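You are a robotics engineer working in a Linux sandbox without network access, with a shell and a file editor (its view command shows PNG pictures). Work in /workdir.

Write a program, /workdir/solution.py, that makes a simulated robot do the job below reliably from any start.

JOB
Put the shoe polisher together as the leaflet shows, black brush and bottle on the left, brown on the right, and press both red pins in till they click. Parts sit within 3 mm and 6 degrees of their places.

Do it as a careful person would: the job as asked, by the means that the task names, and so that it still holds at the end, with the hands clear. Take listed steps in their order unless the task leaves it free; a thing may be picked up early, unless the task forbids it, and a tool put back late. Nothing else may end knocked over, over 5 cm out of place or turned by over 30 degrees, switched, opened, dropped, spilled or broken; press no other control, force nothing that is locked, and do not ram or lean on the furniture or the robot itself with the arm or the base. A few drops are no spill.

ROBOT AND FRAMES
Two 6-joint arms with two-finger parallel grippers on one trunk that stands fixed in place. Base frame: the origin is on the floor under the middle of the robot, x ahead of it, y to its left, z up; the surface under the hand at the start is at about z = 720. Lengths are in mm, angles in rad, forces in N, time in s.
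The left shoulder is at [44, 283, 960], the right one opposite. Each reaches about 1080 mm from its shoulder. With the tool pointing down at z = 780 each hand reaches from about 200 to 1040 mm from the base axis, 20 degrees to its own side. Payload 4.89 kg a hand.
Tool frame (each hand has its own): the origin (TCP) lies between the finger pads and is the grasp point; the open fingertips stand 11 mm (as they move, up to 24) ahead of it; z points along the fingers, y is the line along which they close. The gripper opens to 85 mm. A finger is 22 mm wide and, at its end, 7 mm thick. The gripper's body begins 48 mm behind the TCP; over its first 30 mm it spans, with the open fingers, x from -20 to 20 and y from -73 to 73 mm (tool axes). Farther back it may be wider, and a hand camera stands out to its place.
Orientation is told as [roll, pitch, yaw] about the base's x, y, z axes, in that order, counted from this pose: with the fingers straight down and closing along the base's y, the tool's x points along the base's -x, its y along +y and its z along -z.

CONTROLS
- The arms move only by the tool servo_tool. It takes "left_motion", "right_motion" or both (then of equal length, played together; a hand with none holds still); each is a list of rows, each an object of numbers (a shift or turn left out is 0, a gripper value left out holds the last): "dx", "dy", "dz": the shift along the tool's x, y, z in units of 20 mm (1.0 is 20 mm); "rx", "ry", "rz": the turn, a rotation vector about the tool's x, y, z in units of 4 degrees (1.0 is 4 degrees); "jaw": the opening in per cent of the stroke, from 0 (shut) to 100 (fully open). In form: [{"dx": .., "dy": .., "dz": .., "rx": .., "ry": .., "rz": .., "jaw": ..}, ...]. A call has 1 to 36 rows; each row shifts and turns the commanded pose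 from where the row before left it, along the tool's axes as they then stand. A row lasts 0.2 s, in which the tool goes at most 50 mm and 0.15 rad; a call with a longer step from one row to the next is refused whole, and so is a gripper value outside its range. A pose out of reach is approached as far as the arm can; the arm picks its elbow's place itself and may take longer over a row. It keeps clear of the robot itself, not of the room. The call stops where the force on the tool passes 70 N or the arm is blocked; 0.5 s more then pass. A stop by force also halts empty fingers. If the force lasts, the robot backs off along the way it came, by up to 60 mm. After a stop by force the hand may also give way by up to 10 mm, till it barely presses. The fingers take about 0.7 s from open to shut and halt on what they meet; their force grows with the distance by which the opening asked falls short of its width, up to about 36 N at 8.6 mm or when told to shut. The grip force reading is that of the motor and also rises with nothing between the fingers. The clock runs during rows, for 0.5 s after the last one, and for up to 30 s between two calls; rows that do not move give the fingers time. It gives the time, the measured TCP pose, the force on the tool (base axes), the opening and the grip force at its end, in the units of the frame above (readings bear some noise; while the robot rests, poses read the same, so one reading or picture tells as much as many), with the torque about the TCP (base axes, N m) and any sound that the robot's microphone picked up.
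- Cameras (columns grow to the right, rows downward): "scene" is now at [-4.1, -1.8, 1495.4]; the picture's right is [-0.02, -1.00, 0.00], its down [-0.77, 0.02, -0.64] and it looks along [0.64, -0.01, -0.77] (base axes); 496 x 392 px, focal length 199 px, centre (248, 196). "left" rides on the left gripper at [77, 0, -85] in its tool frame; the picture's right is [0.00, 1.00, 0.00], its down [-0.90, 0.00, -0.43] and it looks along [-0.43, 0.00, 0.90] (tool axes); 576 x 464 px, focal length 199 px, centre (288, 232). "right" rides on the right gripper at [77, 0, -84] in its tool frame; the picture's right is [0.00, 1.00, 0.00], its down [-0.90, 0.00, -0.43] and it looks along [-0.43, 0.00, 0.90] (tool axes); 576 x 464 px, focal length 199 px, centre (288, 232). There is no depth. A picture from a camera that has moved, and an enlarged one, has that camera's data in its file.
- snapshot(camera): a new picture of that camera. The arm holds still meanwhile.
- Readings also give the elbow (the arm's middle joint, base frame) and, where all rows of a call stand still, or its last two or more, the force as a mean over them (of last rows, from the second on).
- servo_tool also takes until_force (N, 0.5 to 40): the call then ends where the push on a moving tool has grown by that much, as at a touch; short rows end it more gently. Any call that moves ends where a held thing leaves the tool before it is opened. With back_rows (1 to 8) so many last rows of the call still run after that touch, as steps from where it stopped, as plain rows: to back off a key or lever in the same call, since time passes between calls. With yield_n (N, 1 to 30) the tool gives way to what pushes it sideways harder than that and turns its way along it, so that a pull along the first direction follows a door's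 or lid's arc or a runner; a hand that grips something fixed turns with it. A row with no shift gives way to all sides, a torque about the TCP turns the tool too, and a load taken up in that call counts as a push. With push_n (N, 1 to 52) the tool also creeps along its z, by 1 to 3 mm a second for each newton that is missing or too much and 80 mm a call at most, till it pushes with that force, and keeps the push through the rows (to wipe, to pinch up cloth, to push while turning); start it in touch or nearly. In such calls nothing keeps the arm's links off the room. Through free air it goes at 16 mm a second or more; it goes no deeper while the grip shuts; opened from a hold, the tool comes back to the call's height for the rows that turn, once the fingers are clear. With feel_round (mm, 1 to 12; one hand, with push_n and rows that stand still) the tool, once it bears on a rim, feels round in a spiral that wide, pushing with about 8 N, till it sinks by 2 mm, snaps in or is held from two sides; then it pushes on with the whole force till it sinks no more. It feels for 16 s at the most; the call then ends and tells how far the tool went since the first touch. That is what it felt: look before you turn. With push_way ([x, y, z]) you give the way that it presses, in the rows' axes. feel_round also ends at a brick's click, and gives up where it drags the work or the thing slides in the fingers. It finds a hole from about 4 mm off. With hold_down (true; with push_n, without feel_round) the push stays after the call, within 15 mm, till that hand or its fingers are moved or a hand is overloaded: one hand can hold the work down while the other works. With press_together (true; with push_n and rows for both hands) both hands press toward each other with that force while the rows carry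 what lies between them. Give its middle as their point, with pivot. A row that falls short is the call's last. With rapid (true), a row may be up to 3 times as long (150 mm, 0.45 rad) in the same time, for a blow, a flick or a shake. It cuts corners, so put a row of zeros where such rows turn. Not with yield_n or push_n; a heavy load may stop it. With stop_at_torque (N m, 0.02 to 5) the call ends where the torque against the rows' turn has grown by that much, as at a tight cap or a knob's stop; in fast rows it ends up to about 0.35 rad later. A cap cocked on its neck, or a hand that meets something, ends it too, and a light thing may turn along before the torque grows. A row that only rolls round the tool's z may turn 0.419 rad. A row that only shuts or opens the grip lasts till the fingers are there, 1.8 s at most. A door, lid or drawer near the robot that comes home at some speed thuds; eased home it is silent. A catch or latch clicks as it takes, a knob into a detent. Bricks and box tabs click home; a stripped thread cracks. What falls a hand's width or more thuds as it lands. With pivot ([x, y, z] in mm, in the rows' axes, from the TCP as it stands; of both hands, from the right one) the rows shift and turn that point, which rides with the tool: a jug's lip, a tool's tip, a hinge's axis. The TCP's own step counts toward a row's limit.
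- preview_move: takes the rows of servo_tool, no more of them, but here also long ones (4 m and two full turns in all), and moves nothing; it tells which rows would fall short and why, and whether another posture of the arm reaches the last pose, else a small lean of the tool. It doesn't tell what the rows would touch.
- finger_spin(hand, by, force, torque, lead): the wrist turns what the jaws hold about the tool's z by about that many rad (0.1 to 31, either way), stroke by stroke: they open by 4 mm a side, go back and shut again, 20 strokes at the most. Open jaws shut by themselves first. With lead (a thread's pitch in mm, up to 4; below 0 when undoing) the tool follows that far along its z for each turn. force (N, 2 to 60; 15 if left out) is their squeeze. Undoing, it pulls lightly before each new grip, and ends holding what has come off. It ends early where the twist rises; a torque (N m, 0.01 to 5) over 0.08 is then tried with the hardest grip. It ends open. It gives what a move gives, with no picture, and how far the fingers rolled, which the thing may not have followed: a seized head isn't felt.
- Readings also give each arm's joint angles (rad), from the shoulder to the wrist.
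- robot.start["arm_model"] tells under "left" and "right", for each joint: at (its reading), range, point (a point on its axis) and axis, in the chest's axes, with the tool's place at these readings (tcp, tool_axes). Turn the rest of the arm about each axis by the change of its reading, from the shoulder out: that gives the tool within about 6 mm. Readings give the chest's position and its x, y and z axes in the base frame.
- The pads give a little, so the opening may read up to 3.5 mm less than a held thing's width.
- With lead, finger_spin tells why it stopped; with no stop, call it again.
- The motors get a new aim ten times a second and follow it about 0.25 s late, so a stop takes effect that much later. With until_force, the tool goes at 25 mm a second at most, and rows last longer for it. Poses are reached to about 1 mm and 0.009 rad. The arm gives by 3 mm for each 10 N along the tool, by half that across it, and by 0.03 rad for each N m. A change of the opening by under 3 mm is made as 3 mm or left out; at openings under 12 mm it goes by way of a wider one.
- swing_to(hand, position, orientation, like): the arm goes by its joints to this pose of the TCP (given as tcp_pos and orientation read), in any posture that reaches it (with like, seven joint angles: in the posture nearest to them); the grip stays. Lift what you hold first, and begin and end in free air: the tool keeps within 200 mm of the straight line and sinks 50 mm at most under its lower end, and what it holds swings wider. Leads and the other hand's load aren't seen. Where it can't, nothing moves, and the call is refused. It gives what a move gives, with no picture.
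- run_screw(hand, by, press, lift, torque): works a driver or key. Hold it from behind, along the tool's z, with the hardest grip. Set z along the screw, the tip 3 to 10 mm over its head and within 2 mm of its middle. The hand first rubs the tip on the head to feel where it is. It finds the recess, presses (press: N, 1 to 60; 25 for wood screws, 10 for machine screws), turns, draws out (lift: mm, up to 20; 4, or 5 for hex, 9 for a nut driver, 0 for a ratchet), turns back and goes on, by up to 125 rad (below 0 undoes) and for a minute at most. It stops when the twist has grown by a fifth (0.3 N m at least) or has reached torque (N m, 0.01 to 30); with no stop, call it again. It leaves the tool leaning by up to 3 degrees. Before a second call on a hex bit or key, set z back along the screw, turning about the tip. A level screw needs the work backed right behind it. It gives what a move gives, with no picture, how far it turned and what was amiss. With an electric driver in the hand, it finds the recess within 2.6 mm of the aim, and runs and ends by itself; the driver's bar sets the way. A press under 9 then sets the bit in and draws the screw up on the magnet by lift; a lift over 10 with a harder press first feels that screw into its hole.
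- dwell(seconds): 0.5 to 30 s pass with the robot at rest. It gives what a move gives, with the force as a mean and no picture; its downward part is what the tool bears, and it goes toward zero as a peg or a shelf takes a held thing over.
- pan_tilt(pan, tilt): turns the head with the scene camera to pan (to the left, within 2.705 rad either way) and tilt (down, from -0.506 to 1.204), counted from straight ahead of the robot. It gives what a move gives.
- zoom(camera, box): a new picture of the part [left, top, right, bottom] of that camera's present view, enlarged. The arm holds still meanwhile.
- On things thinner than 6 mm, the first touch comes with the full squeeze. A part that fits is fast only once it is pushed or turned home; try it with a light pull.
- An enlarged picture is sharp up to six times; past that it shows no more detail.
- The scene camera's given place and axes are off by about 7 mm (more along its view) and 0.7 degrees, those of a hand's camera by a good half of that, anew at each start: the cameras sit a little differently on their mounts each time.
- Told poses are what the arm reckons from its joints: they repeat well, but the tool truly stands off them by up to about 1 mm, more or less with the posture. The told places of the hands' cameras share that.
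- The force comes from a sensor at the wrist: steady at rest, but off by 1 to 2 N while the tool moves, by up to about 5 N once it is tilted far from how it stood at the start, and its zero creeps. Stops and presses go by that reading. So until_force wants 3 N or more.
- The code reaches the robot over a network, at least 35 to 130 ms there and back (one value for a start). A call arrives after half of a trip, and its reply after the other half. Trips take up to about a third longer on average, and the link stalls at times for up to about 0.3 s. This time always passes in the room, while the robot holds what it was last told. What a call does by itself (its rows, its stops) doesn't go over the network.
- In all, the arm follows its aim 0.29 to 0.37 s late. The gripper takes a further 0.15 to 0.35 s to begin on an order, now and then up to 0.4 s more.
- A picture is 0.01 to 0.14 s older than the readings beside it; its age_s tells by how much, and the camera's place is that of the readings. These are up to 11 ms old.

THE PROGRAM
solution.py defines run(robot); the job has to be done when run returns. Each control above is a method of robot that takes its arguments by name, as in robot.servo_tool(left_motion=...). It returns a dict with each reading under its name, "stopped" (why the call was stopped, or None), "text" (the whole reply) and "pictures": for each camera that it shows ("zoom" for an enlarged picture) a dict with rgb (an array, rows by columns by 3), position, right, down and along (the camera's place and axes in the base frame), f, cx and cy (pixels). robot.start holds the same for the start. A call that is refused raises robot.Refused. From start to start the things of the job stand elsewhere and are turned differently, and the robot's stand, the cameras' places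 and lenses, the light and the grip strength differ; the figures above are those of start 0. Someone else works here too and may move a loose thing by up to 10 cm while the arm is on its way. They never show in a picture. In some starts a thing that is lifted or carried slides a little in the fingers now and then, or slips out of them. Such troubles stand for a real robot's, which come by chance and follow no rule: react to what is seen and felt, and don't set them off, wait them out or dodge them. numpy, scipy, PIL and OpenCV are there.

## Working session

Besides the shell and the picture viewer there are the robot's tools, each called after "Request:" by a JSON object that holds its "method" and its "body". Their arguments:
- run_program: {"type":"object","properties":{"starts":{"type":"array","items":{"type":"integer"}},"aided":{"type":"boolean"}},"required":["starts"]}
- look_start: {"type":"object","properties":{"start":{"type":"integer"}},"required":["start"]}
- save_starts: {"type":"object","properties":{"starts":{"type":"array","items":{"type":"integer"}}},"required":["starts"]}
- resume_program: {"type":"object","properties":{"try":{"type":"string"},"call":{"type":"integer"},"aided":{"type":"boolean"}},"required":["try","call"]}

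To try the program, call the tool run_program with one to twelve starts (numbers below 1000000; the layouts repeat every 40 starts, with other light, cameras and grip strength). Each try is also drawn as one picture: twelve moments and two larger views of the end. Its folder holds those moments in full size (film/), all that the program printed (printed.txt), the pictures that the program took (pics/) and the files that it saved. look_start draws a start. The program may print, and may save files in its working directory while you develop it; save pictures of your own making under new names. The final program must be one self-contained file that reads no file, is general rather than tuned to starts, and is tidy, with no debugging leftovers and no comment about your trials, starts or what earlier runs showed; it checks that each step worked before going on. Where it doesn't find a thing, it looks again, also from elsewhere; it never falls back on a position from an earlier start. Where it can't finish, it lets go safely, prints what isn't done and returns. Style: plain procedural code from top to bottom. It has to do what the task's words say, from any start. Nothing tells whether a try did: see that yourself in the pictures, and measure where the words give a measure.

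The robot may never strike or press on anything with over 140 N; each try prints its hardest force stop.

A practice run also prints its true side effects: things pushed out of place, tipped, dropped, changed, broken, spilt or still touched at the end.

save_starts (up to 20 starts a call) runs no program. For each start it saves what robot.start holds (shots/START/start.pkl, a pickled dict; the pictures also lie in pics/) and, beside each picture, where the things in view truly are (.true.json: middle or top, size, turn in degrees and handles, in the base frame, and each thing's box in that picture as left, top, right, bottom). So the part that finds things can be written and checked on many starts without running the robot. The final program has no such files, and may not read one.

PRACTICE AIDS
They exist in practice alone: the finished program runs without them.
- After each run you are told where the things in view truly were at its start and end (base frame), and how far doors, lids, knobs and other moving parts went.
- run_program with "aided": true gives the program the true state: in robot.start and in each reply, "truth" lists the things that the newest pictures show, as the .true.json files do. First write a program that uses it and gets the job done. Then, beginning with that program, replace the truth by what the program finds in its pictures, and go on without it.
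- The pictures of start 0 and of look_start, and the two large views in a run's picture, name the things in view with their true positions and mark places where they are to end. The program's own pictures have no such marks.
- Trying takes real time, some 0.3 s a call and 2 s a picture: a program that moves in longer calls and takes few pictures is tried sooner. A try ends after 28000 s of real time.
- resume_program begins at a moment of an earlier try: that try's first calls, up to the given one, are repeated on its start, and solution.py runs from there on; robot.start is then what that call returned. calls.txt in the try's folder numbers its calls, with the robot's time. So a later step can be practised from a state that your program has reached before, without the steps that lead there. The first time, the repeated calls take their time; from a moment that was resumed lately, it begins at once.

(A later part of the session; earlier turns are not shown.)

```bash
cd /workdir && cat src/40_table*
```

```text
# ---------------------------------------------------------------- what is on the table

# In the order of search: what is found is masked out of the pictures for the smaller things after it.
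KIT = {'leaflet': 2, 'guard': 2, 'buff': 2, 'black brush': 1, 'brown brush': 1, 'black bottle': 1,
       'brown bottle': 1, 'bowl': 1, 'nail brush': 1, 'spacer': 2, 'pin': 2, 'flange': 4, 'post': 2, 'stand': 2}
PARTS = [name for name in KIT if SHAPES[name]['kind'] != 'fixture']
WORK_AREA = vec(-225, -580), vec(260, 560)
MAT_AREA = vec(-180, -440), vec(165, 440)
SIDE_AREAS = [(vec(-225, -700), vec(260, -480)), (vec(-225, 480), vec(260, 700))]
BACK_AREA = vec(230, -560), vec(450, 400)
AREAS = {'leaflet': [BACK_AREA], 'guard': [WORK_AREA], 'pin': [WORK_AREA], 'bowl': SIDE_AREAS,
         'nail brush': SIDE_AREAS, 'post': [MAT_AREA], 'stand': [MAT_AREA]}

# Where a hand's camera looks from (for the left hand): its place, the tool's yaw, and its lean about x and y.
OUTLOOKS = (((0, 440, 330), -90, -15, 0), ((-30, 300, 350), 0, 0, 0), ((-240, 170, 270), 0, 0, -18),
            ((50, 110, 310), 0, 0, -20), ((-20, 70, 280), 90, 15, 0), ((20, 150, 260), -150, 0, 0))


def new_thing(name, pose):
    """Notes a thing. 'fitted' will be the number of its step, 'mark' how well the head's camera last saw it."""
    thing = {'name': name, 'form': SHAPES[name], 'pose': pose, 'fitted': 0, 'mark': 0.0, 'tried': []}
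    state['things'].append(thing)
    if not any(np.linalg.norm(group['centre'][0, :2] - pose[:2, 3]) < 15 for group in state['cradles']):
        state['cradles'] += cradle(thing['form'], pose)
    return thing


def forget(thing):
    state['things'] = without(state['things'], thing)
    state['lost at'] = thing['pose'][:3, 3] * (1, 1, 0)


def loose(*names):
    return [thing for thing in state['things'] if thing['name'] in names and not thing['fitted']]


def known(*left_out):
    """The solids of all things but those named."""
    return [solids(thing['form']['blocks'], thing['pose']) for thing in without(state['things'], *left_out)]


def obstacles(*left_out):
    return join(known(*left_out) + state['cradles'] + [solids([MAT, TABLE])])


def look(camera, point=None, radius=0.0, scale=1.0):
    """A picture enlarged round a point, or of all that lies ahead of the fingers."""
    lens = state['lens'][camera]
    size = lens['limit'] + 1
    middle, half = size * (0.5, 0.38), size * 0.38
    if point is not None:
        eye = viewpoint(lens) if camera == 'scene' else tool(camera) @ state['seat'][camera] @ state['mount'][camera]
        seen = apply(inv(eye), point)
        depth = max(seen[2], 30)
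        half = size * np.clip(radius * lens['f'] * np.linalg.norm(seen) / depth ** 2 / size[1], 1 / 12, 0.499)
        middle = project(lens, seen)
    middle = np.clip(middle, half, size - half)
    reply = state['robot'].zoom(camera=camera, box=[float(edge) for edge in (*(middle - half), *(middle + half))])
    view = develop(camera, next(iter(reply['pictures'].values())), scale)
    view['screens'] = [solids(gripper_shape(gap(hand)), tool(hand)) if hand == camera else arm_solids(hand) for hand in HANDS]
    return view


def rebase(camera, change):
    """Moves the job's frame as one camera's arm reckons it."""
    state['base'][camera] = state['base'][camera] @ change
    if camera in HANDS:
        state['aim'][camera] = inv(change) @ state['aim'][camera]


def park(hand):
    spot = inv(state['base'][hand]) @ frame((400, SIDE[hand] * 600, 1100), DOWN)
    if np.linalg.norm(state['aim'][hand] - spot) > 10:
        travel(hand, spot)


def use(hand):
    park(other_hand(hand))


def find_polisher():
    """Finds the polisher with the head's camera and makes its frame the frame of the job."""
    for hand in HANDS:
        park(hand)
    for pan, tilt in ((0.0, 0.85), (0.3, 0.8), (-0.3, 0.8), (0.0, 1.05)):
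        state['robot'].pan_tilt(pan=pan, tilt=tilt)
        state['lens']['scene'] = develop('scene', state['robot'].snapshot(camera='scene')['pictures']['scene'])
        view = look('scene', np.zeros(3), 480)
        for pose, _ in seek(SHAPES['polisher'], [view], [], (-330, -400), (330, 400)):
            level = frame((*pose[:2, 3], 0), swing(X, unit(pose[:3, 0] * (1, 1, 0))))
            for camera in state['base']:
                rebase(camera, level)
            new_thing('polisher', np.eye(4))
            return True
    return False


def calibrate(hand, views):
    """Fits the polisher's place and the seat of a hand's camera to views from several sides."""
    for span, reaches in ((35, (3,)), (8, (2.5, 2)), (0, (1.5, 1, 0.7, 0.5))):
        pose, support, seat = fit(SHAPES['polisher'], np.eye(4), views, (20, 20, 8, 0.3, 0.3, 3), span=span,
                                  reaches=reaches, mount_doubt=(4, 4, 4, 0.6, 0.6, 0.6))
        rebase(hand, pose)
        state['mount'][hand] = state['mount'][hand] @ seat
    return support > 0.5


def head_views():
    """Enlarged views of the whole table from the head, with both arms out of the way."""
    for hand in HANDS:
        park(hand)
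    return [look('scene', vec(0, across, 20), 200) for across in (0, 330, -350)]


def calibrate_head(views):
    state['base']['scene'] = state['base']['left'].copy()
    landmarks = shape(SHAPES['polisher']['blocks'] + [block(MAT['pose'][:3, 3] * (1, 1, 0), MAT['half'] * (1, 1, 0))], 14)
    for span, reaches in ((35, (5,)), (0, (5, 3, 2, 1.5))):
        seat = fit(landmarks, np.eye(4), views, np.zeros(6), span=span, reaches=reaches,
                   mount_doubt=(7, 7, 10, 0.8, 0.8, 0.8))[2]
        state['mount']['scene'] = state['mount']['scene'] @ seat


def tour(hand, outlooks, close_ups=None):
    """Takes a wide view from each outlook, and close-ups of the polisher if a list for them is given."""
    use(hand)
    side, views = SIDE[hand], []
    for place, yaw, roll, pitch in outlooks:
        axes = turn(X, side * roll) @ turn(Y, pitch) @ turn(Z, side * yaw) @ DOWN
        pose = frame(vec(*place) * (1, side, 1) - axes @ state['seat'][hand][:3, 3], axes)
        if posture(hand, pose) and travel(hand, pose, opening=85):
            views.append(look(hand))
            views[-1]['tool'] = state['base'][hand] @ tool(hand)
            if close_ups is not None:
                close_ups.append(look(hand, vec(0, side * 60, 70), 115))
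    return views


def missing(name):
    return KIT[name] - sum(thing['name'] == name for thing in state['things'])


def add_missing(names, views):
    """Searches the views for those of the named things that aren't all known."""
    behind_mat = [solids([block((270, 0, 8), (100, 600, 8))])]
    for name in names:
        for low, high in AREAS.get(name, [MAT_AREA, WORK_AREA]):
            others = known() + behind_mat * (name == 'stand')
            for pose, _ in seek(SHAPES[name], views, others, low, high, missing(name)) if missing(name) else ():
                in_cradle = state['cradles'] and distance(join(state['cradles']), pose[None, :3, 3])[0] < 15
                if name in PARTS or not in_cradle:
                    new_thing(name, pose)


def survey():
    """Calibrates the cameras on the polisher and finds the kit."""
    views = []
    for hand in HANDS:
        close_ups = []
        for outlooks in (OUTLOOKS, [(vec(*place) + (-40, -30, 30), *rest) for place, *rest in OUTLOOKS]):
            wide = tour(hand, outlooks, close_ups)
            if calibrate(hand, close_ups):
                break
        else:
            return False
        for view in wide:
            view['screens'] = [solids(gripper_shape(85), inv(state['base'][hand]) @ view['tool'])]
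        views += wide
    from_head = head_views() + [look('scene', vec(250, -80, 60), 480)]
    calibrate_head(from_head)
    add_missing(KIT, views + from_head)
    for thing in list(state['things']):
        if thing['name'] in ('post', 'stand') and missing(thing['name']):
            new_thing(thing['name'], shifted(thing['pose'], -2 * thing['pose'][1, 3] * Y))
    return True


def close_look(hand, thing):
    """An enlarged view of a thing; a coarse one of a brush, in which the bristles merge into one outline."""
    return look(hand, thing['pose'][:3, 3], 1.25 * thing['form']['size'] + 18, 0.25 if 'brush' in thing['name'] else 1.0)


def eyes_of(views):
    return [viewpoint(view)[:3, 3] for view in views]


def go_to_see(hand, points, eyes, left_out=(), reach=250, face=0 * Z):
    """Takes a hand to where its camera sees most of the points, from another side than the given eyes.

    It would rather not look edge-on at a surface with the normal `face`.
    """
    spot, arm = points.mean(0), arm_solids(other_hand(hand))
    screens, around = join(known(*left_out) + [arm]), join([obstacles(), arm])
    choices = []
    for farther, bearing, dip in product((0, 100), range(0, 360, 30), (12, 25, 42, 65)):
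        sight, axes = turn(Z, bearing) @ turn(Y, dip) @ X, turn(Z, bearing) @ turn(Y, dip - 60) @ DOWN
        eye = spot - (reach + farther) * sight
        pose = frame(eye - axes @ state['seat'][hand][:3, 3], axes)
        if posture(hand, pose):
            angles = [degrees_between(sight, other - spot) for other in eyes]
            gain = min([60] + angles + [180 - angle for angle in angles]) / 100 + 0.6 * min(abs(face @ sight), 0.7)
            effort = np.linalg.norm(pose[:3, 3] - tool(hand)[:3, 3]) / 4000 + np.linalg.norm(axes - tool(hand)[:3, :3]) / 30
            choices.append((hidden(screens, points, eye).mean() - gain + effort + farther / 800 + 0.1 * (dip < 20), pose))
    for _, pose in sorted(choices, key=lambda choice: choice[0]):
        if room(hand, [pose], 85, around, 45) > 40 and route(hand, pose, 85)[0] > -3:
            return travel(hand, pose, opening=85)
    return False


def peek(hand, thing, eyes, face=0 * Z):
    """One more close view of a thing, as a list; a pin's thin shank counts as much as its head."""
    points = apply(thing['pose'], thing['form']['few edges'][:, 0])
    if thing['name'] == 'pin':
        points = np.vstack([points, apply(thing['pose'], np.linspace(-12 * Z, -34 * Z, len(points)))])
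    if thing['form']['kind'] == 'ring' and not thing['fitted']:
        face = thing['pose'][:3, 2]
    return [close_look(hand, thing)] if go_to_see(hand, points, eyes, [thing], face=face) else []


def nearer_hand(point):
    return 'left' if apply(state['base']['left'], point)[1] > 0 else 'right'


def look_round(spot):
    """Wide views of a spot on the table from three sides."""
    hand, views = nearer_hand(spot), []
    use(hand)
    points = np.array([spot + (x, y, 20) for x in range(-90, 91, 30) for y in range(-90, 91, 30)])
    for _ in range(3):
        if go_to_see(hand, points, eyes_of(views), reach=300):
            views.append(look(hand, spot, 190))
    return views


def search(level):
    """Looks for the missing parts: round the place where one was lost, or else all over the table."""
    if level == 0 and 'lost at' in state:
        views = look_round(state['lost at'])
    else:
        offset = np.random.default_rng(int(state['reply']['time_s'])).uniform(-45, 45, 3) * (1, 1, 0)
        views = [view for hand in HANDS
                 for view in tour(hand, [(offset + place, *rest) for place, *rest in OUTLOOKS[:5]])]
    add_missing(PARTS, views + head_views())


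def confirm(thing, views, least=FAIR):
    """Updates a thing's pose from close views; tells whether it is there."""
    if not views:
        return False
    form, others = thing['form'], known(thing)
    pose, mark = settle(form, thing['pose'], views, others, (3, 3, 3, 5, 5, 5))
    if mark < SURE + 0.1 * (form['kind'] == 'guard'):
        spot = thing['pose'][:2, 3]
        rivals = [settle(form, thing['pose'], views, others, (5, 5, 4, 6, 6, 6), span, wide=wide)
                  for span, wide in ((10, False), (0, True))]
        rivals += seek(form, views, others, spot - 0.6 * form['size'], spot + 0.6 * form['size']) if not thing['fitted'] else []
        pose, mark = best_fit([(pose, mark)] + rivals, form['lead'] * (mark > least))
    if mark > least and cradle(form, pose) and degrees_between(pose[:3, 2], pose[:3, 2] * (1, 1, 0)) < 7:
        level = swing(pose[:3, 2], unit(pose[:3, 2] * (1, 1, 0))) @ pose[:3, :3]
        pose = frame((*pose[:2, 3], ground(pose[:3, 3]) + 0.97 * form['radius']), level)
        pose = settle(form, pose, views, others, (3, 3, 0.15, 1, 1, 4), basis=frame(axes=level.T))[0]
    if mark > least:
        thing.update(pose=pose, mark=0.0)
    return mark > least


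def look_again(thing):
    """Measures a thing anew from two sides; forgets it if it isn't there."""
    hand = nearer_hand(thing['pose'][:3, 3])
    use(hand)
    views = peek(hand, thing, [])
    views += peek(hand, thing, eyes_of(views))
    if not confirm(thing, views) and not confirm(thing, views + peek(hand, thing, eyes_of(views))):
        forget(thing)


def keep_watch():
    """Checks from the head that all that can move is where it was, and looks again at what is not."""
    views, changed = head_views(), []
    for thing in state['things']:
        if thing['name'] in PARTS and (not thing['fitted'] or thing['form']['kind'] in ('bottle', 'guard')):
            view = min(views, key=lambda view: np.linalg.norm(
                project(view, apply(inv(viewpoint(view)), thing['pose'][:3, 3])) - view['limit'] / 2))
            mark = settle(thing['form'], thing['pose'], [view], known(thing), np.ones(6))[1]
            changed += [thing] * (mark < 0.75 * thing['mark'] - 0.05)
            thing['mark'] = mark
    for thing in changed:
        look_again(thing)
```

```bash
cd /workdir && cat src/50_plan*
```

```text
# ---------------------------------------------------------------- planning

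MOST_LEAN = 62
STAND_OFF = 55.0
CRUISE = 100.0


def pinch(point, closing, pointing, width, across, deep, cost):
    """A grip whose point of contact lies `across` from the pads' middle and `deep` behind the fingertips."""
    axes = np.c_[np.cross(closing, pointing), closing, pointing]
    pose = frame(point - axes @ vec(across, 0, fingertip(width) - deep), axes)
    return {'pose': pose, 'entry': pose, 'point': point, 'width': width, 'cost': cost}


def askew(grip, axis, degrees):
    """A grip that is entered a little aslant; the part squares itself as the fingers shut."""
    about = frame(grip['point'], grip['pose'][:3, :3])
    return dict(grip, entry=about @ frame(axes=turn(axis, degrees)) @ inv(about) @ grip['pose'],
                cost=grip['cost'] + 1 + 0.1 * abs(degrees))


def pinches(point, closing, pointing, width, leans, offsets, depths, cost=0.0):
    """Grips that lean about the closing direction; central and deep ones cost least."""
    return [pinch(point, sign * closing, turn(closing, lean) @ pointing, width, across, deep,
                  cost + 0.04 * abs(across) + 0.08 * (max(depths) - deep))
            for sign in (1, -1) for lean in leans for across in offsets for deep in depths]


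@lru_cache(maxsize=None)
def grips(name):
    form, centre = SHAPES[name], np.zeros(3)
    if form['kind'] == 'ring' and form['radius'] > 30:
        found = pinches(centre, Z, X, form['thickness'], (0,), (0,), (-16, -21, -26))
        chord = vec(np.sqrt(form['radius'] ** 2 - 40.3 ** 2), 0, 18.5 - form['thickness'] / 2)
        found += [pinch(chord, Y, turn(Y, lean) @ -Z, 80, 11, 0, 3.0) for lean in (35, 45)]
    elif form['kind'] == 'ring':
        width = 1.94 * form['radius']
        found = pinches(centre, Y, X, width, (0, 7, -7, 14, -14, 25, -25), (0, 5, -5, 8, -8, 9.5, -9.5, 11, -11), (3, 5, 8))
        found += pinches(centre, Y, X, width, (45, -45), (0, 7, -7, 9, -9), (2, 4, 6), 0.5)
        found += pinches(centre, Y, X, width, (90, -90), (0,), (2.5, 6), 0.5)
    elif form['kind'] == 'pin':
        found = pinches(centre, Y, -Z, 14, (35, 45, 55), (5, -5, 7, -7, 8.5, -8.5), (2.5, 3.3, 4, 5))
        found += pinches(centre, Y, -Z, 14, (0, 90), (0, 7, -7), (3, 5), 0.3)
        found += pinches(-4 * Z, Y, -Z, 14, (125, 135), (0, 3, -3), (2, 3), 0.3)
        found += pinches(-10 * Z, Z, X, 36, (0,), (0, 4, -4, 7, -7), (3, 4.5), 1.0)
    elif form['kind'] == 'bottle':
        found = pinches(6 * Z, Y, -Z, 33.5, (0, 20, 35, 50), (0,), (3, 10))
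        found += pinches(29 * Z, Y, -Z, 20, (0, 25, 45), (0,), (6,), 1.0)
    else:
        handle, tongue = form['blocks'][-1]['pose'][:3, 3], form['blocks'][-2]['pose'][:3, 3]
        found = pinches(handle, Y, -Z, 36, range(-30, 91, 10), (0, 4, -4, 7, -7, 9, -9), (2, 3.5, 5.5))
        found += pinches(handle, X, -Z, 14, (0, 45, -45), (0,), (-2, 5.5), 0.6)
        found += pinches(tongue, Y, -X, 60, range(-20, 71, 10), (0, 4, -4, 8, -8), (0, 2, 4), 1.0)
        coarse = pinches(handle, Y, -Z, 36, range(-30, 91, 15), (0, 6, -6), (4,))
        coarse += pinches(tongue, Y, -X, 60, range(-20, 71, 15), (0, 6, -6), (3,), 1.0)
        found += [askew(grip, axis, sign * degrees) for grip in coarse for sign in (1, -1)
                  for axis, degrees in ((X, 8), (X, 16), (Z, 14))]
    body = solids(form['blocks'])
    return [grip for grip in found if clearance(body, hand_cloud(wider(grip, 6)), grip['pose'], 2) > 0.8]


def wider(grip, extra):
    return min(grip['width'] + extra, 85)


@lru_cache(maxsize=None)
def hand_cloud(opening):
    """Points on the hand's surface in the tool frame, closer together on the fingers."""
    points = []
    for piece in gripper_shape(opening):
        spacing = 4 if piece['half'][1] < 4 else 9 if piece['pose'][2, 3] > -70 else 16
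        points += [solids([piece])['corners'][0], apply(piece['pose'], block_skin(piece, spacing)[:, :3]),
                   apply(piece['pose'], block_edges(piece, spacing)[:, 0])]
    return cloud(np.unique(np.vstack(points).round(2), axis=0))


def room(hand, poses, opening, group, within=8.0):
    """The least distance of hand and arm from a group of solids; -99 where a pose is out of reach."""
    least = within
    for pose in poses:
        arm = posture(hand, pose)
        if not arm:
            return -99.0
        least = min(clearance(group, hand_cloud(opening), pose, least), distance(group, arm['joints']).min() - 58)
        if least < -1:
            break
    return least


def load_room(form, poses, group, within=8.0):
    return min(clearance(group, form['cloud'], pose, within) for pose in poses)


def backed(pose, length):
    return shifted(pose, -length * pose[:3, 2])


def lean_of(pose):
    return degrees_between(pose[:3, 2], -Z)


def twins(form, pose):
    """The poses in which a shape looks the same."""
    if form['kind'] == 'guard':
        return [pose]
    flips = (0, 180) if form['kind'] == 'ring' else (0,)
    level = pose[:3, :3] @ turn(Z, np.degrees(np.arctan2(-pose[2, 1], -pose[2, 0]))) if abs(pose[2, 2]) < 0.9 else pose[:3, :3]
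    return np.array([frame(pose[:3, 3], level @ turn(X, flip) @ turn(Z, spin)) for flip in flips for spin in range(0, 360, 15)])


def stances(places, hold, like=None):
    """(cost, the part's pose, the tool's pose) for each way to hold a part so, the most upright first."""
    tools = np.asarray(places) @ hold
    leans = np.degrees(np.arccos(np.clip(-tools[:, 2, 2], -1, 1)))
    costs = (leans / 50) ** 2 + 2 * tools[:, 2, 1] ** 2 + 0.05 * (tools[:, 0, 0] - tools[:, 1, 0] * np.sign(tools[:, 1, 3]))
    if like is not None:
        costs += 0.5 * np.linalg.norm(tools[:, :3, :3] - like[:3, :3], axis=(1, 2))
    return [(costs[k], places[k], tools[k]) for k in np.argsort(costs) if leans[k] < MOST_LEAN]


def tightness(space):
    return np.inf if space < -1 else 4 * max(0.7 - space, 0) + 0.3 * max(2.5 - space, 0) + 0.04 * (8 - space)


def cheapest(options, judge):
    """The best of options that come sorted by a lower bound of their cost."""
    best = {'cost': np.inf}
    for bound, *option in options:
        if bound + 0.25 >= best['cost']:
            break
        result = judge(*option)
        if result and bound + result['cost'] < best['cost']:
            best = dict(result, cost=bound + result['cost'])
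    return best if best['cost'] < np.inf else None


def plan_pick(hand, thing, grip, options, around):
    """Where to take a thing with this grip, and how wide to open for it."""
    everything = join([around, solids(thing['form']['blocks'], thing['pose'])])

    def judge(place, pose):
        closed = room(hand, [pose], grip['width'], around)
        if closed < -1 or not posture(hand, shifted(pose, 30 * Z)):
            return None
        way_in = [backed(pose, length) for length in (0, 7, 16, 30, STAND_OFF)]
        space, opening = max((room(hand, way_in, wider(grip, extra), everything) + 0.02 * extra, wider(grip, extra))
                             for extra in ((16, 8) if grip['entry'] is grip['pose'] else (24, 16)))
        failures = sum(was == hand and np.linalg.norm(tried[:3, 3] - pose[:3, 3]) < 12 and
                       np.linalg.norm(tried[:3, :3] - pose[:3, :3]) < 0.4 for was, tried in thing['tried'])
        return {'cost': tightness(min(closed, space - 0.3)) + 2.5 * failures, 'from': place, 'pick': pose, 'opening': opening}

    return cheapest(options, judge)


def plan_put(hand, form, goal, grip, options, around):
    """How to bring a part home with this grip and get the fingers away again."""
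    everything = join([around, solids(form['blocks'], goal['pose'])])

    def judge(place, pose):
        way_in = [shifted(pose, -goal['way'] * length) for length in np.linspace(0, goal['travel'], 5)]
        closed = room(hand, way_in, grip['width'], around)
        if closed < -1 or not posture(hand, shifted(way_in[-1], 25 * Z)):
            return None
        way_out = [backed(pose, length) for length in (0, 7, 16, 30, STAND_OFF)]
        space, opening = max((room(hand, way_out, wider(grip, extra), everything) + 0.02 * extra, wider(grip, extra))
                             for extra in (12, 7, 4.5))
        return {'cost': tightness(min(closed, space + 1)), 'to': place, 'put': pose, 'release': opening}

    return cheapest(options, judge)


def lift_way(thing, *left_out):
    """A direction in which a thing comes free of the others, or None."""
    group = join(known(thing, *left_out))
    upright = thing['form']['kind'] != 'ring' and thing['pose'][2, 2] > 0.97
    if upright and load_room(thing['form'], [thing['pose']], group) < -2:
        return Z
    for way in [Z] + [unit(Z + slant * turn(Z, angle) @ X) for slant in (0.6, 2) for angle in range(0, 360, 45)]:
        if load_room(thing['form'], [shifted(thing['pose'], way * length) for length in (8, 16, 30, 45)], group) > 0.5:
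            return way
        if thing['form']['kind'] == 'ring' and cradle(thing['form'], thing['pose']):
            return None
    return None


def blocked(thing, goal, left_out=()):
    """The loose things that lie in the way of a part as it goes home."""
    way_in = [shifted(goal['pose'], -goal['way'] * length) for length in np.linspace(0, goal['travel'], 5)]
    return [other for other in without(loose(*PARTS), thing, *left_out)
            if load_room(thing['form'], way_in, solids(other['form']['blocks'], other['pose'])) < 3]


def plan(thing, goal, left_out=(), hands=HANDS, like=None):
    """The best hand and grip for taking a thing to its goal, or None.

    Without a goal only the pick is planned. A pick near the pose `like` is preferred.
    """
    form, lift = thing['form'], lift_way(thing, *left_out)
    if lift is None or goal and blocked(thing, goal, left_out):
        return None
    around, sources = obstacles(thing, *left_out), twins(form, thing['pose'])
    end = goal['pose'] if goal else thing['pose']
    targets, options = twins(form, end), []
    for grip in grips(thing['name']):
        picks = stances(sources, grip['entry'], like)
        puts = picks and (stances(targets, grip['pose']) if goal else [(0.0,)])
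        for hand in hands if puts else ():
            across = max(-SIDE[hand] * (thing['pose'][1, 3] + end[1, 3]), 0) / 300
            options.append((grip['cost'] + across + picks[0][0] + puts[0][0], hand, grip, picks, puts))

    def judge(hand, grip, picks, puts):
        pick = plan_pick(hand, thing, grip, picks, around)
        put = pick and (plan_put(hand, form, goal, grip, puts, around) if goal else {'cost': 0.0})
        return put and {**pick, **put, 'hand': hand, 'grip': grip, 'lift': lift, 'goal': goal,
                        'cost': pick['cost'] - picks[0][0] + put['cost'] - puts[0][0]}

    return cheapest(sorted(options, key=lambda option: option[0]), judge)


def route(hand, end, opening, load=None):
    """Way points to a pose that keep the hand and its load off everything, after how much room they lack."""
    start, group = state['aim'][hand], join([obstacles(*[load[0]] if load else []), arm_solids(other_hand(hand))])
    home = apply(inv(state['base'][hand]), SHOULDER * (1, SIDE[hand], 1))

    def space(pose):
        least = room(hand, [pose], opening, group, 22)
        return min(least, load_room(load[0]['form'], [pose @ load[1]], group, 22)) if load else least

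    def lowest(pose):
        points = hand_cloud(opening)['bunches'].reshape(-1, 3)
        return apply(pose, np.vstack([points, apply(load[1], load[0]['form']['hull'])]) if load else points)[:, 2].min()

    ends = [(pose[:3, 3], max(space(pose), 0)) for pose in (start, end)]
    far = apart(start, end) > 130
    rises = [max(CRUISE - lowest(pose), 0) * far for pose in (start, end)]
    ways = [(height, pull) for pull in (0, 70, 140) for height in (0, 40, 80, 130, 190)]
    best = (-np.inf, [end])
    for height, pull in ways if max(rises) else [(None, 0)] + ways:
        points = [end]
        if height is not None:
            level = min(start[2, 3] + rises[0], end[2, 3] + rises[1]) + height
            points = [shifted(pose, max(level - pose[2, 3], rise) * Z + pull * unit((home - pose[:3, 3]) * (1, 1, 0)))
                      for pose, rise in zip((start, end), rises)] + points
        worst = 0.0
        for first, second in zip([start] + points, points):
            for pose in between(hand, first, second, 16):
                wanted = min([20.0] + [near - 1 + 0.1 * max(np.linalg.norm(pose[:3, 3] - spot) - 40, 0) +
                                       0.4 * np.linalg.norm(pose[:2, 3] - spot[:2]) for spot, near in ends])
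                worst = min(worst, space(pose) - wanted)
                if worst <= best[0]:
                    break
        if worst > best[0]:
            best = (worst, points)
        if worst > -0.5:
            break
    return best


def travel(hand, end, opening=None, load=None):
    """Goes to a pose by a free way; tells whether it got there."""
    widest = round(max(gap(hand), opening or 0))
    stopped = move(hand, *route(hand, end, widest, load)[1], opening=opening, rest=2)
    if not stopped and close(end, tool(hand), 15, 0.1) and not close(end, tool(hand), 2.5, 0.02):
        stopped = move(hand, end, rest=1)
    return not stopped and close(end, tool(hand), 4, 0.04)
```

```bash
cd /workdir && sed -n 1,330p src/60_job*
```

```text
# ---------------------------------------------------------------- handling one part

def goal_at(pose, way, depth, push=10.0, **facts):
    """A place for a part: it goes there along `way`, the last `depth` mm of it inside or onto its seat."""
    return {'pose': pose, 'way': way, 'depth': depth, 'travel': depth + 16, 'push': push, 'final': pose, **facts}


def misplacement(thing, goal, pose):
    """How far a part falls short of a pose and how far aside it is, at its foot unless it is a ring, and its turn."""
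    hull = thing['form']['hull']
    foot = hull[hull[:, 2] < hull[:, 2].min() + 0.5].mean(0) * (thing['form']['kind'] != 'ring')
    miss = apply(pose, foot) - apply(thing['pose'], foot)
    short = miss @ goal['way']
    angle = degrees_between(thing['pose'][:3, 2], pose[:3, 2])
    if thing['name'] == 'guard':
        angle = np.degrees(np.linalg.norm(log(thing['pose'][:3, :3].T @ pose[:3, :3])))
    return short, np.linalg.norm(miss - short * goal['way']), angle


def stands_home(thing, goal):
    """Whether a pin, a bottle or a guard is seen upright and all the way down in its hole."""
    short, aside, angle = misplacement(thing, goal, goal['final'])
    return short < 3.2 and aside < 4.5 and angle < 8


def side_view(hand, thing, pose, opening):
    """Goes to a place beside and behind a tool pose and looks at a thing from there."""
    around = obstacles()
    places = [shifted(backed(pose, back), pose[:3, 1] * aside + Z * rise)
              for back, rise in ((45, 0), (25, 45), (70, -15)) for aside in (65, -65, 40, -40)]
    for place in sorted(places, key=lambda place: -room(hand, [place], round(gap(hand)), around, 20))[:2]:
        if posture(hand, place) and travel(hand, place, opening):
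            return [close_look(hand, thing)]
    return peek(hand, thing, [])


def approach(thing, job):
    """Goes over a thing and measures it from close by. Returns the plan as it then is, or None."""
    hand = job['hand']
    use(hand)
    views = side_view(hand, thing, backed(job['pick'], STAND_OFF), job['opening'])
    for _ in range(3):
        above = backed(job['pick'], STAND_OFF)
        if not travel(hand, above, job['opening']):
            thing['tried'].append((hand, job['pick']))
            return None
        views = views[-1:] + [close_look(hand, thing)]
        if not confirm(thing, views, max(FAIR - 0.08 * state['misses'], 0.3)):
            state['misses'] += 1
            forget(thing)
            return None
        job = plan(thing, job['goal'], hands=[hand], like=above)
        if not job:
            return None
        if close(above, backed(job['pick'], STAND_OFF), 25, 0.3):
            return job
    return None


def take(thing, job):
    """Grips a thing and lifts it; notes in the plan how it sits in the hand, and tells whether it does."""
    hand, pick, grip = job['hand'], job['pick'], job['grip']
    thing['tried'].append((hand, pick))
    move(hand, backed(pick, 35), opening=job['opening'], rest=3 * (abs(gap(hand) - job['opening']) > 3))
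    stopped = move(hand, backed(pick, 8), step=6, until_force=6) or move(hand, pick, step=2.5, until_force=6)
    if np.linalg.norm(tool(hand)[:3, 3] - pick[:3, 3]) < 3 or not stopped:
        set_jaw(hand, 0)
        if abs(gap(hand) - grip['width'] + 0.5) < 3.2 + 2 * (grip['entry'] is not grip['pose']):
            shift = (inv(tool(hand)) @ job['from'] - inv(grip['entry']))[:3, 3]
            job['held'] = shifted(inv(grip['pose']), shift * (1, 0, 1))
            snagged = move(hand, shifted(state['aim'][hand], 30 * job['lift']), step=5, until_force=20)
            if not snagged and holding(job):
                thing['tried'].pop()
                state['misses'] = 0
                return True
            if gap(hand) > 2:
                move(hand, pick, step=4, until_force=6)
        if gap(hand) > 2:
            set_jaw(hand, max(job['opening'], round(gap(hand)) + 6))
    move(hand, backed(state['aim'][hand], STAND_OFF))
    return False


def holding(job):
    return abs(gap(job['hand']) - job['grip']['width'] + 0.5) < 3.2


def anchor(view):
    """Takes out of a view the little by which the polisher in it stands off its place."""
    offset = fit(SHAPES['polisher'], np.eye(4), [view], (1, 1, 0.7, 0, 0, 0), known()[1:], reaches=(2.5, 1.5, 1, 0.7))[0]
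    base = state['base'][view['camera']]
    view['told'] = base @ inv(offset) @ inv(base) @ view['told']


def measure_held(thing, job):
    """Finds, with the cameras of both hands, how the part now sits in the fingers, in which it may have slid."""
    hand, form = job['hand'], thing['form']
    now = tool(hand)
    start = thing['pose'] = now @ job['held']
    views = peek(other_hand(hand), thing, [apply(now, state['seat'][hand][:3, 3])], now[:3, 1])
    views.append(close_look(hand, thing))
    for view in views:
        anchor(view)
    others, pads = known(thing), inv(job['held']) @ frame(Z * (fingertip(job['grip']['width']) - 6))
    firm, slack = (0.7, 1.2, 0.7, 2, 3, 2), (2.5, 1.2, 2.5, 2.5, 6, 2.5)
    pose, mark = settle(form, start, views, others, slack if len(views) > 1 else firm, 0, pads)
    if len(views) > 1:
        sag = now[:3, 1] * now[2, 1] - Z
        starts = [(shifted(start, length * sag), 0) for length in (4, 8)] + [(start, 9)]
        starts += [(start @ pads @ frame(axes=turn(Y, angle)) @ inv(pads), 5) for angle in (-36, -24, -12, 12, 24, 36)]
        rivals = [settle(form, slid, views, others, slack, span, pads) for slid, span in starts]
        rivals.append(settle(form, start, views, others, slack, 0, pads, wide=True))
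        pose, mark = best_fit([(pose, mark)] + rivals, min(form['lead'], 0.1))
    if mark > 0.4:
        thing['pose'], job['held'] = pose, inv(now) @ pose


def tool_for(thing, job):
    """The tool pose that sets the held part at its goal."""
    place = job['to']
    if thing['name'] != 'guard':
        rest = place[:3, :3].T @ job['put'][:3, :3] @ job['held'][:3, :3]
        place = place @ frame(axes=exp(Z * np.arctan2(rest[1, 0] - rest[0, 1], rest[0, 0] + rest[1, 1])))
    return place @ inv(job['held'])


def can_put(thing, job):
    """Plans the put anew if the part has slid in the fingers; tells whether it can still go home."""
    hand, goal, form = job['hand'], job['goal'], thing['form']
    if close(job['put'], tool_for(thing, job), 4, 0.1):
        return True
    options = stances(twins(form, goal['pose']), inv(job['held']), job['put'])
    put = plan_put(hand, form, goal, job['grip'], options, obstacles(thing))
    job.update(put or {})
    ready = shifted(tool_for(thing, job), -goal['way'] * goal['travel'])
    return bool(put) or room(hand, [ready], job['grip']['width'], obstacles(thing)) > 0


def push_home(hand, home, goal):
    """Pushes along the goal's way, easing any side load; returns how far short of home the tool stopped."""
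    way = goal['way']
    for firmness in (1, 1, 1.5, 2):
        start = state['aim'][hand]
        lengths = [(home[:3, 3] - start[:3, 3]) @ way]
        while lengths[-1] > -3:
            lengths.append(lengths[-1] - (2 if abs(lengths[-1] - goal['depth']) < 7 or lengths[-1] < 7 else 5))
        play(hand, [shifted(start, way * (lengths[0] - length)) for length in lengths[1:]],
             until_force=firmness * goal['push'])
        short = (home[:3, 3] - tool(hand)[:3, 3]) @ way
        if not 1.5 < short < goal['depth'] - 6 or gap(hand) < 2:
            break
        force = vec(*state['reply'][hand + '_contact_force'])
        move(hand, shifted(state['aim'][hand], 0.25 * (force - way * (way @ force))))
    return short


def line_up(thing, job):
    """Carries the held part to just before its goal, till it is seen to be in line; tells whether it still can go in."""
    hand, goal = job['hand'], job['goal']
    for again in range(5):
        if not holding(job) or not can_put(thing, job):
            return False
        home = tool_for(thing, job)
        ready = shifted(home, -goal['way'] * goal['travel'])
        use(hand)
        if again and close(ready, tool(hand), 4, 0.08):
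            return not move(hand, ready, shifted(home, -goal['way'] * (goal['depth'] + 8)), rest=2) and holding(job)
        travel(hand, ready, load=(thing, job['held']))
        if holding(job) and goal['depth']:
            measure_held(thing, job)
    return False


def bring_home(thing, job):
    """Carries the held part to its goal and pushes it in; tells whether it went in."""
    hand, goal, form = job['hand'], job['goal'], thing['form']
    way, rim = goal['way'], goal['depth'] - 6
    state['heard'] = ''
    for attempt in range(4):
        if not line_up(thing, job):
            return False
        home = tool_for(thing, job)
        job['short'] = push_home(hand, home, goal)
        if goal['depth'] and job['short'] > rim and holding(job):
            here = state['aim'][hand]
            play(hand, [here] * 2, push_n=goal['push'], feel_round=2.5 if form['kind'] == 'pin' else 4 + attempt,
                 push_way=[float(v) for v in way @ here[:3, :3]])
            job['short'] = push_home(hand, home, goal)
        thing['pose'] = tool(hand) @ job['held']
        if not holding(job):
            return False
        if not goal['depth'] or form['kind'] == 'ring' and job['short'] < rim - 4:
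            return True
        if form['kind'] != 'ring' and job['short'] < rim:
            measure_held(thing, job)
            use(hand)
            short, aside, angle = misplacement(thing, goal, goal['pose'])
            if short < rim + 1 and aside < 4 and angle < 15:
                return True
        move(hand, shifted(state['aim'][hand], -way * (goal['travel'] - job['short'])), step=8)
    return False


def let_go(hand, opening):
    if gap(hand) > 2:
        set_jaw(hand, max(opening, round(gap(hand)) + 4))
    move(hand, backed(state['aim'][hand], 20), step=7)
    move(hand, backed(state['aim'][hand], STAND_OFF - 20), rest=2)


def lay_down(thing, job):
    """Puts a part that won't go in back where it was taken."""
    hand = job['hand']
    use(hand)
    back = tool_for(thing, dict(job, to=job['from'], put=job['pick']))
    if room(hand, [shifted(back, 40 * job['lift']), back], job['grip']['width'], obstacles(thing)) < -1:
        back = job['pick']
    travel(hand, shifted(back, 40 * job['lift']), load=(thing, job['held']))
    if gap(hand) > 2:
        move(hand, back, step=3, until_force=5)
    thing['pose'] = tool(hand) @ job['held']
    thing['tried'].append((hand, job['pick']))
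    let_go(hand, job['opening'])


def transfer(thing, job):
    """Takes a thing to the goal of a plan. Returns the plan if it was left there, or else None."""
    job = approach(thing, job)
    if not job:
        return None
    if take(thing, job):
        hand = job['hand']
        state['carried'] = thing, job
        job['kept'] = bring_home(thing, job)
        state['carried'] = None
        if job['kept'] or gap(hand) < 2:
            thing['pose'] = tool(hand) @ job['held']
            let_go(hand, job['release'])
            use(hand)
            short, aside, _ = misplacement(thing, job['goal'], job['goal']['pose'])
            if job['kept'] or aside < 10 and short < job['goal']['travel']:
                return job
            print(f"The {thing['name']} slipped out of the fingers.")
            forget(thing)
            return None
        lay_down(thing, job)
    look_again(thing)
    return None


def seen_at_rest(hand, thing):
    """Measures a part that a hand has just left; tells whether it is there."""
    views = [close_look(hand, thing)]
    views += peek(hand, thing, eyes_of(views))
    return confirm(thing, views, 0.35) or confirm(thing, views + peek(hand, thing, eyes_of(views)), 0.35)


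def fingertips_at(hand, thing, point, contact, choices, opening):
    """Of the given tool axes the pose with the most room that has a spot of the fingertips on a point."""
    around = obstacles(thing)
    poses = [frame(point - axes @ (contact(axes) + Z * fingertip(opening)), axes) for axes in choices]
    return max(poses, key=lambda pose: room(hand, [pose, backed(pose, 45)], opening, around, 3))


def push_ring(hand, thing, goal, force):
    """Pushes a ring along the shaft with the fingers astride it; tells whether it then is home."""
    way = goal['way']
    face = goal['pose'][:3, 3] - way * thing['form']['thickness'] / 2 - 3 * Z
    choices = [turn(X, 12 * way[1]) @ turn(Z, yaw * way[1]) @ DOWN for yaw in (90, -90)]
    home = fingertips_at(hand, thing, face, lambda axes: 11 * X * np.sign(way @ axes[:, 0]), choices, 16)
    start = shifted(home, -way * (max(misplacement(thing, goal, goal['pose'])[0], 0) + 10))
    if not travel(hand, shifted(start, 55 * Z), opening=16) or move(hand, start, step=5, until_force=6):
        move(hand, shifted(start, 55 * Z))
        return False
    move(hand, shifted(home, 4 * way), step=2.5, until_force=force)
    short = (home[:3, 3] - tool(hand)[:3, 3]) @ way
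    thing['pose'] = shifted(goal['pose'], -way * short)
    move(hand, shifted(state['aim'][hand], -6 * way), shifted(state['aim'][hand], 55 * Z - 6 * way), step=15)
    return abs(short) < 2.5


def press_pin(hand, thing, goal, force):
    """Presses a pin that stands in its hole down with the shut fingers; tells whether it has clicked."""
    choices = [turn(Z, goal['side'] * yaw) @ DOWN for yaw in (-90, 90, 0, -45, 45)]
    pose = fingertips_at(hand, thing, apply(goal['final'], 8 * Z), lambda axes: -4 * goal['side'] * axes[1, 0] * X, choices, 0)
    if travel(hand, backed(pose, 45), opening=0):
        move(hand, backed(pose, 18))
        move(hand, backed(pose, -14), step=1.5, until_force=force)
        thing['pose'] = shifted(goal['final'], Z * max(tool(hand)[2, 3] - pose[2, 3], 0))
        move(hand, backed(pose, 45), opening=40, rest=2)
    return 'snap' in state['heard'] or 'click' in state['heard']


def secure(thing, job):
    """Checks a part that was left at its goal, helps a ring or a pin home, and tells whether it is home."""
    hand, goal, kind = job['hand'], job['goal'], thing['form']['kind']
    felt = job['kept'] and (press_pin(hand, thing, goal, 35) if kind == 'pin' else kind == 'ring' and job['short'] < 1.5)
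    for force in (10, 20, 30):
        left_at = thing['pose']
        seen = seen_at_rest(hand, thing)
        short, aside, _ = misplacement(thing, goal, goal['final'])
        if kind == 'ring' and (job['kept'] or seen and aside < 4):
            if not seen or aside > 4:
                thing['pose'], short = left_at, 0.0
            if felt and short < 2.2 or push_ring(hand, thing, goal, force):
                return True
        elif not seen:
            if not felt:
                forget(thing)
            return felt
        elif kind == 'pin' and aside < 4 and short > 3:
            felt = press_pin(hand, thing, goal, 32 + force / 4)
        else:
            return stands_home(thing, goal) or felt and aside < 4
    return False


# ---------------------------------------------------------------- making room

# The space in which parts are brought to the polisher.
LANES = solids([block((0, 0, 60), (75, 300, 60))])


def free_places(thing, ways):
    """Poses in which a thing could lie on the mat clear of everything, the best first."""
    form = thing['form']
    group = join(known(thing) + state['cradles'] + [LANES] + ways)
    pins = [pin['pose'][:2, 3] for pin in without(loose('pin'), thing)]
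    found = []
    for x in range(-170, 160, 15):
```

```bash
cd /workdir && sed -n 331,620p src/60_job*
```

```text
        for y in range(-420, 421, 30):
            for yaw in range(0, {'bottle': 1, 'ring': 180}.get(form['kind'], 360), 45):
                pose = frame((x, y, 0), turn(Z, yaw)) @ form['rests'][0]
                placed = apply(pose, form['hull'])
                if over(MAT, placed[placed[:, 2] < 4] * 1.02).all():
                    space = clearance(group, form['cloud'], pose, 45)
                    crowding = sum(max(200 - np.linalg.norm(pin - (x, y)), 0) / 10 for pin in pins)
                    if space > 6:
                        found.append((np.linalg.norm(thing['pose'][:2, 3] - (x, y)) / 40 + x / 15 + crowding - space, yaw, pose))
    return sorted(found, key=lambda entry: entry[0])


def own_step(thing, steps):
    return min((step for step in steps if step['name'] == thing['name']),
               key=lambda step: np.linalg.norm(step['pose'][:3, 3] - thing['pose'][:3, 3]))


def plan_later(thing, goal, steps, whole=True):
    """The plan for a thing, or only for its pick, as it will be once the steps before its own are done."""
    now, before = state['things'], [step for step in steps if step['number'] < goal['number']]
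    gone = [min(loose(step['name']), default=None, key=lambda other: apart(other['pose'], step['pose'])) for step in before]
    state['things'] = without(now, thing.get('was'), *gone, *loose('guard'))
    state['things'] += [{'name': step['name'], 'form': SHAPES[step['name']], 'pose': step['final'], 'fitted': step['number']}
                        for step in before]
    job = plan(thing, goal if whole else None)
    state['things'] = now
    return job


def set_aside(thing, goal, steps, keep_clear=None):
    """A plan to lay a thing on a free part of the mat, in a way from which it can be taken to its goal later.

    It is kept clear of the hand's way in the plan keep_clear.
    """
    if not plan(thing, None):
        return None
    tested, best = [], (np.inf, None)
    ways = [solids(gripper_shape(keep_clear['opening']), backed(keep_clear[end], length))
            for end in ('pick', 'put') for length in (0, 30, STAND_OFF)] if keep_clear else []
    for _, yaw, pose in free_places(thing, ways):
        if len(tested) > 40 or any(was == yaw and np.linalg.norm(pose - other) < 110 for was, other in tested):
            continue
        tested.append((yaw, pose))
        later = plan_later(dict(thing, pose=pose, tried=[], was=thing), goal, steps)
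        job = later and plan(thing, goal_at(shifted(pose, 4 * Z * (thing['name'] == 'pin')), -Z, 0, 5))
        if job and job['cost'] + later['cost'] < best[0]:
            best = job['cost'] + later['cost'], job
        if best[0] < 3 + 0.15 * len(tested):
            break
    return best[1]


def shoves(thing):
    """Shifts along the table that give a thing more room, the best first."""
    form, pose, around = thing['form'], shifted(thing['pose'], 2.5 * Z), obstacles(thing)
    crowd = join(known(thing) + state['cradles'] + [LANES])
    snug, middle = load_room(form, [pose], around), MAT['pose'][:2, 3]
    bounds = np.maximum(abs(pose[:2, 3] - middle) + 1, MAT['half'][:2] - 20)
    found = []
    for angle, length in product(range(0, 360, 15), (15, 25, 40, 60)):
        path = [shifted(pose, turn(Z, angle) @ X * part) for part in np.linspace(5, length, 6)]
        if (abs(path[-1][:2, 3] - middle) < bounds).all() and load_room(form, path, around) > min(snug, 1.5) - 1:
            points = apply(path[-1], form['few skin'][:, :3])
            found.append((np.minimum(distance(crowd, points), 40).mean(), turn(Z, angle) @ X, length))
    return sorted(found, key=lambda entry: -entry[0]) if snug > -2.5 and not cradle(form, thing['pose']) else []


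def shove(thing):
    """Pushes a thing that can't be gripped along the table with the shut fingers; tells whether it tried."""
    spot, hand = thing['pose'][:3, 3], nearer_hand(thing['pose'][:3, 3])
    body, around = solids(thing['form']['blocks'], thing['pose']), obstacles(thing)
    for (_, way, length), sign in product(shoves(thing), (1, -1)):
        axes = np.c_[sign * way, sign * np.cross(way, Z), -Z]
        start = frame((*spot[:2], ground(spot) + 3 + fingertip(0)), axes)
        while clearance(body, hand_cloud(0), start, 5) < 4:
            start = shifted(start, -2 * way)
        poses = [shifted(start, step) for step in (60 * Z, 30 * Z, 12 * Z, *np.linspace(0 * way, (length + 5) * way, 6))]
        if room(hand, poses, 0, around) > 1.5:
            use(hand)
            if travel(hand, poses[0], opening=0) and not move(hand, start, step=4, until_force=5):
                move(hand, poses[-1], step=3, until_force=8)
                move(hand, shifted(state['aim'][hand], -3 * way))
            thing['pose'] = shifted(thing['pose'], way * max(way @ (tool(hand) - start)[:3, 3] - 2, 0))
            move(hand, shifted(state['aim'][hand], 60 * Z))
            look_again(thing)
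            return True
    return False


def loosen(things, goal, by_force):
    """With no plan for any of the things, measures anew what lies round them and their goal, or shoves one of these."""
    spots = [goal['pose']] + [thing['pose'] for thing in things]
    near = [other for other in loose(*PARTS) if min(apart(other['pose'], spot) for spot in spots) < 130]
    near.sort(key=lambda other: min(apart(other['pose'], spot) for spot in spots))
    if not by_force or not any(shove(other) for other in blocked(things[0], goal) + near):
        for other in near:
            look_again(other)


def second_opinion(name):
    """Searches the table for the real parts, in case those that can't be taken are only look-alikes."""
    things = loose(name)
    for thing in things:
        thing['name'] = 'look-alike'
    search(1)
    for thing in things:
        if missing(name):
            thing['name'] = name
        else:
            forget(thing)


def awkward(guard, steps):
    """Whether a guard lies against another part, or will be hard to take once the other parts are on."""
    parts = [solids(other['form']['blocks'], other['pose']) for other in without(loose(*PARTS), guard)]
    if parts and clearance(join(parts), guard['form']['cloud'], guard['pose'], 4) < 3:
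        return True
    later = plan_later(guard, own_step(guard, steps), steps, whole=False)
    return not later or later['cost'] > 3.5


def make_room(thing, steps, cost):
    """A loose thing without which the plan for a part would cost clearly less, and a plan to set it aside."""
    goal = steps[0]
    near = blocked(thing, goal)
    near += sorted((other for other in without(loose(*PARTS), thing, *near) if other['form']['kind'] != 'ring' and
                    min(apart(other['pose'], thing['pose']), apart(other['pose'], goal['pose'])) < 220),
                   key=lambda other: apart(other['pose'], thing['pose']))
    for group in [[other] for other in near] + [near] * (len(near) > 1):
        freed = plan(thing, goal, group)
        if not freed or freed['cost'] > cost - 1:
            continue
        for other in group[::-1]:
            fewer = len(group) > 1 and plan(thing, goal, without(group, other))
            if fewer and fewer['cost'] < min(freed['cost'] + 1, cost - 1):
                group, freed = without(group, other), fewer
        for other in group:
            aside = set_aside(other, own_step(other, steps), steps, freed)
            if aside:
                return other, aside
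    return None


def next_move(things, steps):
    """The thing to take next and its plan: one of `things` for the first step, or else something out of the way."""
    goal, hard = steps[0], []
    for thing in sorted(things, key=lambda thing: apart(thing['pose'], goal['pose'])):
        job = plan(thing, goal)
        if job and job['cost'] < 3.2:
            return thing, job
        hard.append((job['cost'] if job else np.inf, thing, job))
    hard.sort(key=lambda entry: entry[0])
    for cost, thing, job in hard:
        clearing = make_room(thing, steps, cost)
        if clearing or cost < 6:
            return clearing or (thing, job)
        aside = not blocked(thing, goal) and set_aside(thing, goal, steps)
        if aside:
            return thing, aside
    return hard[0][1:]


# ---------------------------------------------------------------- the job

def leaflet_steps():
    """The goals of the parts in the leaflet's order."""
    steps, reach = [], COLLAR
    for left, right in (('flange',) * 2, ('black brush', 'brown brush'), ('spacer',) * 2, ('buff',) * 2, ('flange',) * 2):
        thickness = SHAPES[left]['thickness']
        for name, side in ((left, 1), (right, -1)):
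            pose = frame((0, side * (reach + thickness / 2), SHAFT_HEIGHT), ALONG_Y)
            steps.append(goal_at(pose, -side * Y, SHAFT_END - reach, name=name, side=side))
        reach += thickness
    for side in (1, -1):
        seated = frame(PIN_HOLE * (1, side, 1) + 8 * Z)
        steps.append(goal_at(shifted(seated, 10 * Z), -Z, 10, 6, name='pin', side=side, final=seated))
    for name, side in (('black bottle', 1), ('brown bottle', -1)):
        steps.append(goal_at(frame(WELL * (1, side, 1) + 19 * Z), -Z, 18, name=name, side=side))
    for side in (1, -1):
        tongue = SOCKET * (1, side, 1) - 17 * Z
        steps.append(goal_at(frame(tongue + GUARD_MIDDLE), -Z, 17, name='guard', side=side,
                             final=frame(tongue, turn(Y, -1.5)) @ frame(GUARD_MIDDLE)))
    return [dict(step, number=number) for number, step in enumerate(steps, 1)]


def still_to_do(steps):
    """The steps whose part isn't home; a bottle or a guard that has left its place counts as loose again."""
    for thing in state['things']:
        if thing['fitted'] and thing['form']['kind'] in ('bottle', 'guard'):
            thing['fitted'] *= stands_home(thing, steps[thing['fitted'] - 1])
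    return [step for step in steps if not any(thing['fitted'] == step['number'] for thing in state['things'])]


def carry_out(thing, job):
    """Does a planned move and notes what came of it; tells whether the thing was left at the plan's goal."""
    job = transfer(thing, job)
    if job and 'number' in job['goal']:
        thing['fitted'] = job['goal']['number']
        if not secure(thing, job):
            thing['fitted'] = 0
        else:
            thing['pose'] = job['goal']['final']
    elif job and not seen_at_rest(job['hand'], thing):
        forget(thing)
    thing['mark'] = 0.0
    return bool(job)


def clear_a_guard(steps, wanted):
    """Sets aside one guard for which `wanted` holds and that hasn't been moved yet; tells whether it tried."""
    for guard in loose('guard'):
        if 'cleared' not in guard and wanted(guard):
            guard['cleared'], spot = True, guard['pose'][:3, 3] * (1, 1, 0)
            job = set_aside(guard, own_step(guard, steps), steps)
            if job:
                carry_out(guard, job)
                if any(missing(name) for name in PARTS) and not missing('guard'):
                    state['lost at'] = spot
                    search(0)
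                return True
    return False


def assemble(steps):
    """Works through the steps in their order, with a limited number of efforts for each."""
    efforts, searches, stuck = np.zeros(len(steps) + 1), 0, 0
    while True:
        keep_watch()
        todo = still_to_do(steps)
        if not todo or efforts[todo[0]['number']] >= 24:
            return
        efforts[todo[0]['number']] += 1
        things = loose(todo[0]['name'])
        if not any(missing(name) for name in PARTS):
            searches = 0
        elif searches < 4 or not things and searches < 8:
            searches += 1
            if searches < 3 or not clear_a_guard(todo, lambda guard: guard['pose'][2, 2] < 0.95):
                search(searches % 4 - 1)
            continue
        if not things:
            return
        if len(todo) == len(steps) and clear_a_guard(todo, lambda guard: awkward(guard, todo)):
            continue
        thing, job = next_move(things, todo)
        if not job:
            loosen(things, todo[0], stuck > 0)
        stuck = 0 if job and carry_out(thing, job) else stuck + 1
        if stuck % 4 == 3:
            second_opinion(todo[0]['name'])


def begin(robot):
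    """Starts with the job's frame on the table under the hands, till the polisher is found."""
    start = robot.start
    cameras = HANDS + ('scene',)
    state.clear()
    state.update(robot=robot, reply=start, heard='', misses=0, carried=None, things=[], cradles=[],
                 base={camera: frame((700, 0, 729)) for camera in cameras},
                 mount={camera: np.eye(4) for camera in cameras},
                 lens={camera: develop(camera, start['pictures'][camera]) for camera in cameras})
    state['aim'] = {hand: tool(hand) for hand in HANDS}
    state['seat'] = {hand: inv(tool(hand)) @ viewpoint(state['lens'][hand]) for hand in HANDS}


def run(robot):
    begin(robot)
    steps = leaflet_steps()
    try:
        if find_polisher() and survey():
            assemble(steps)
        else:
            print('The polisher was not found.')
    except robot.Refused as refusal:
        print('The robot refused a call:', refusal)
        if state['carried']:
            lay_down(*state['carried'])
    for hand in HANDS:
        park(hand)
    for step in still_to_do(steps):
        print(f"Not done: the {step['name']} on the {'left' if step['side'] > 0 else 'right'} is not fitted.")
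```

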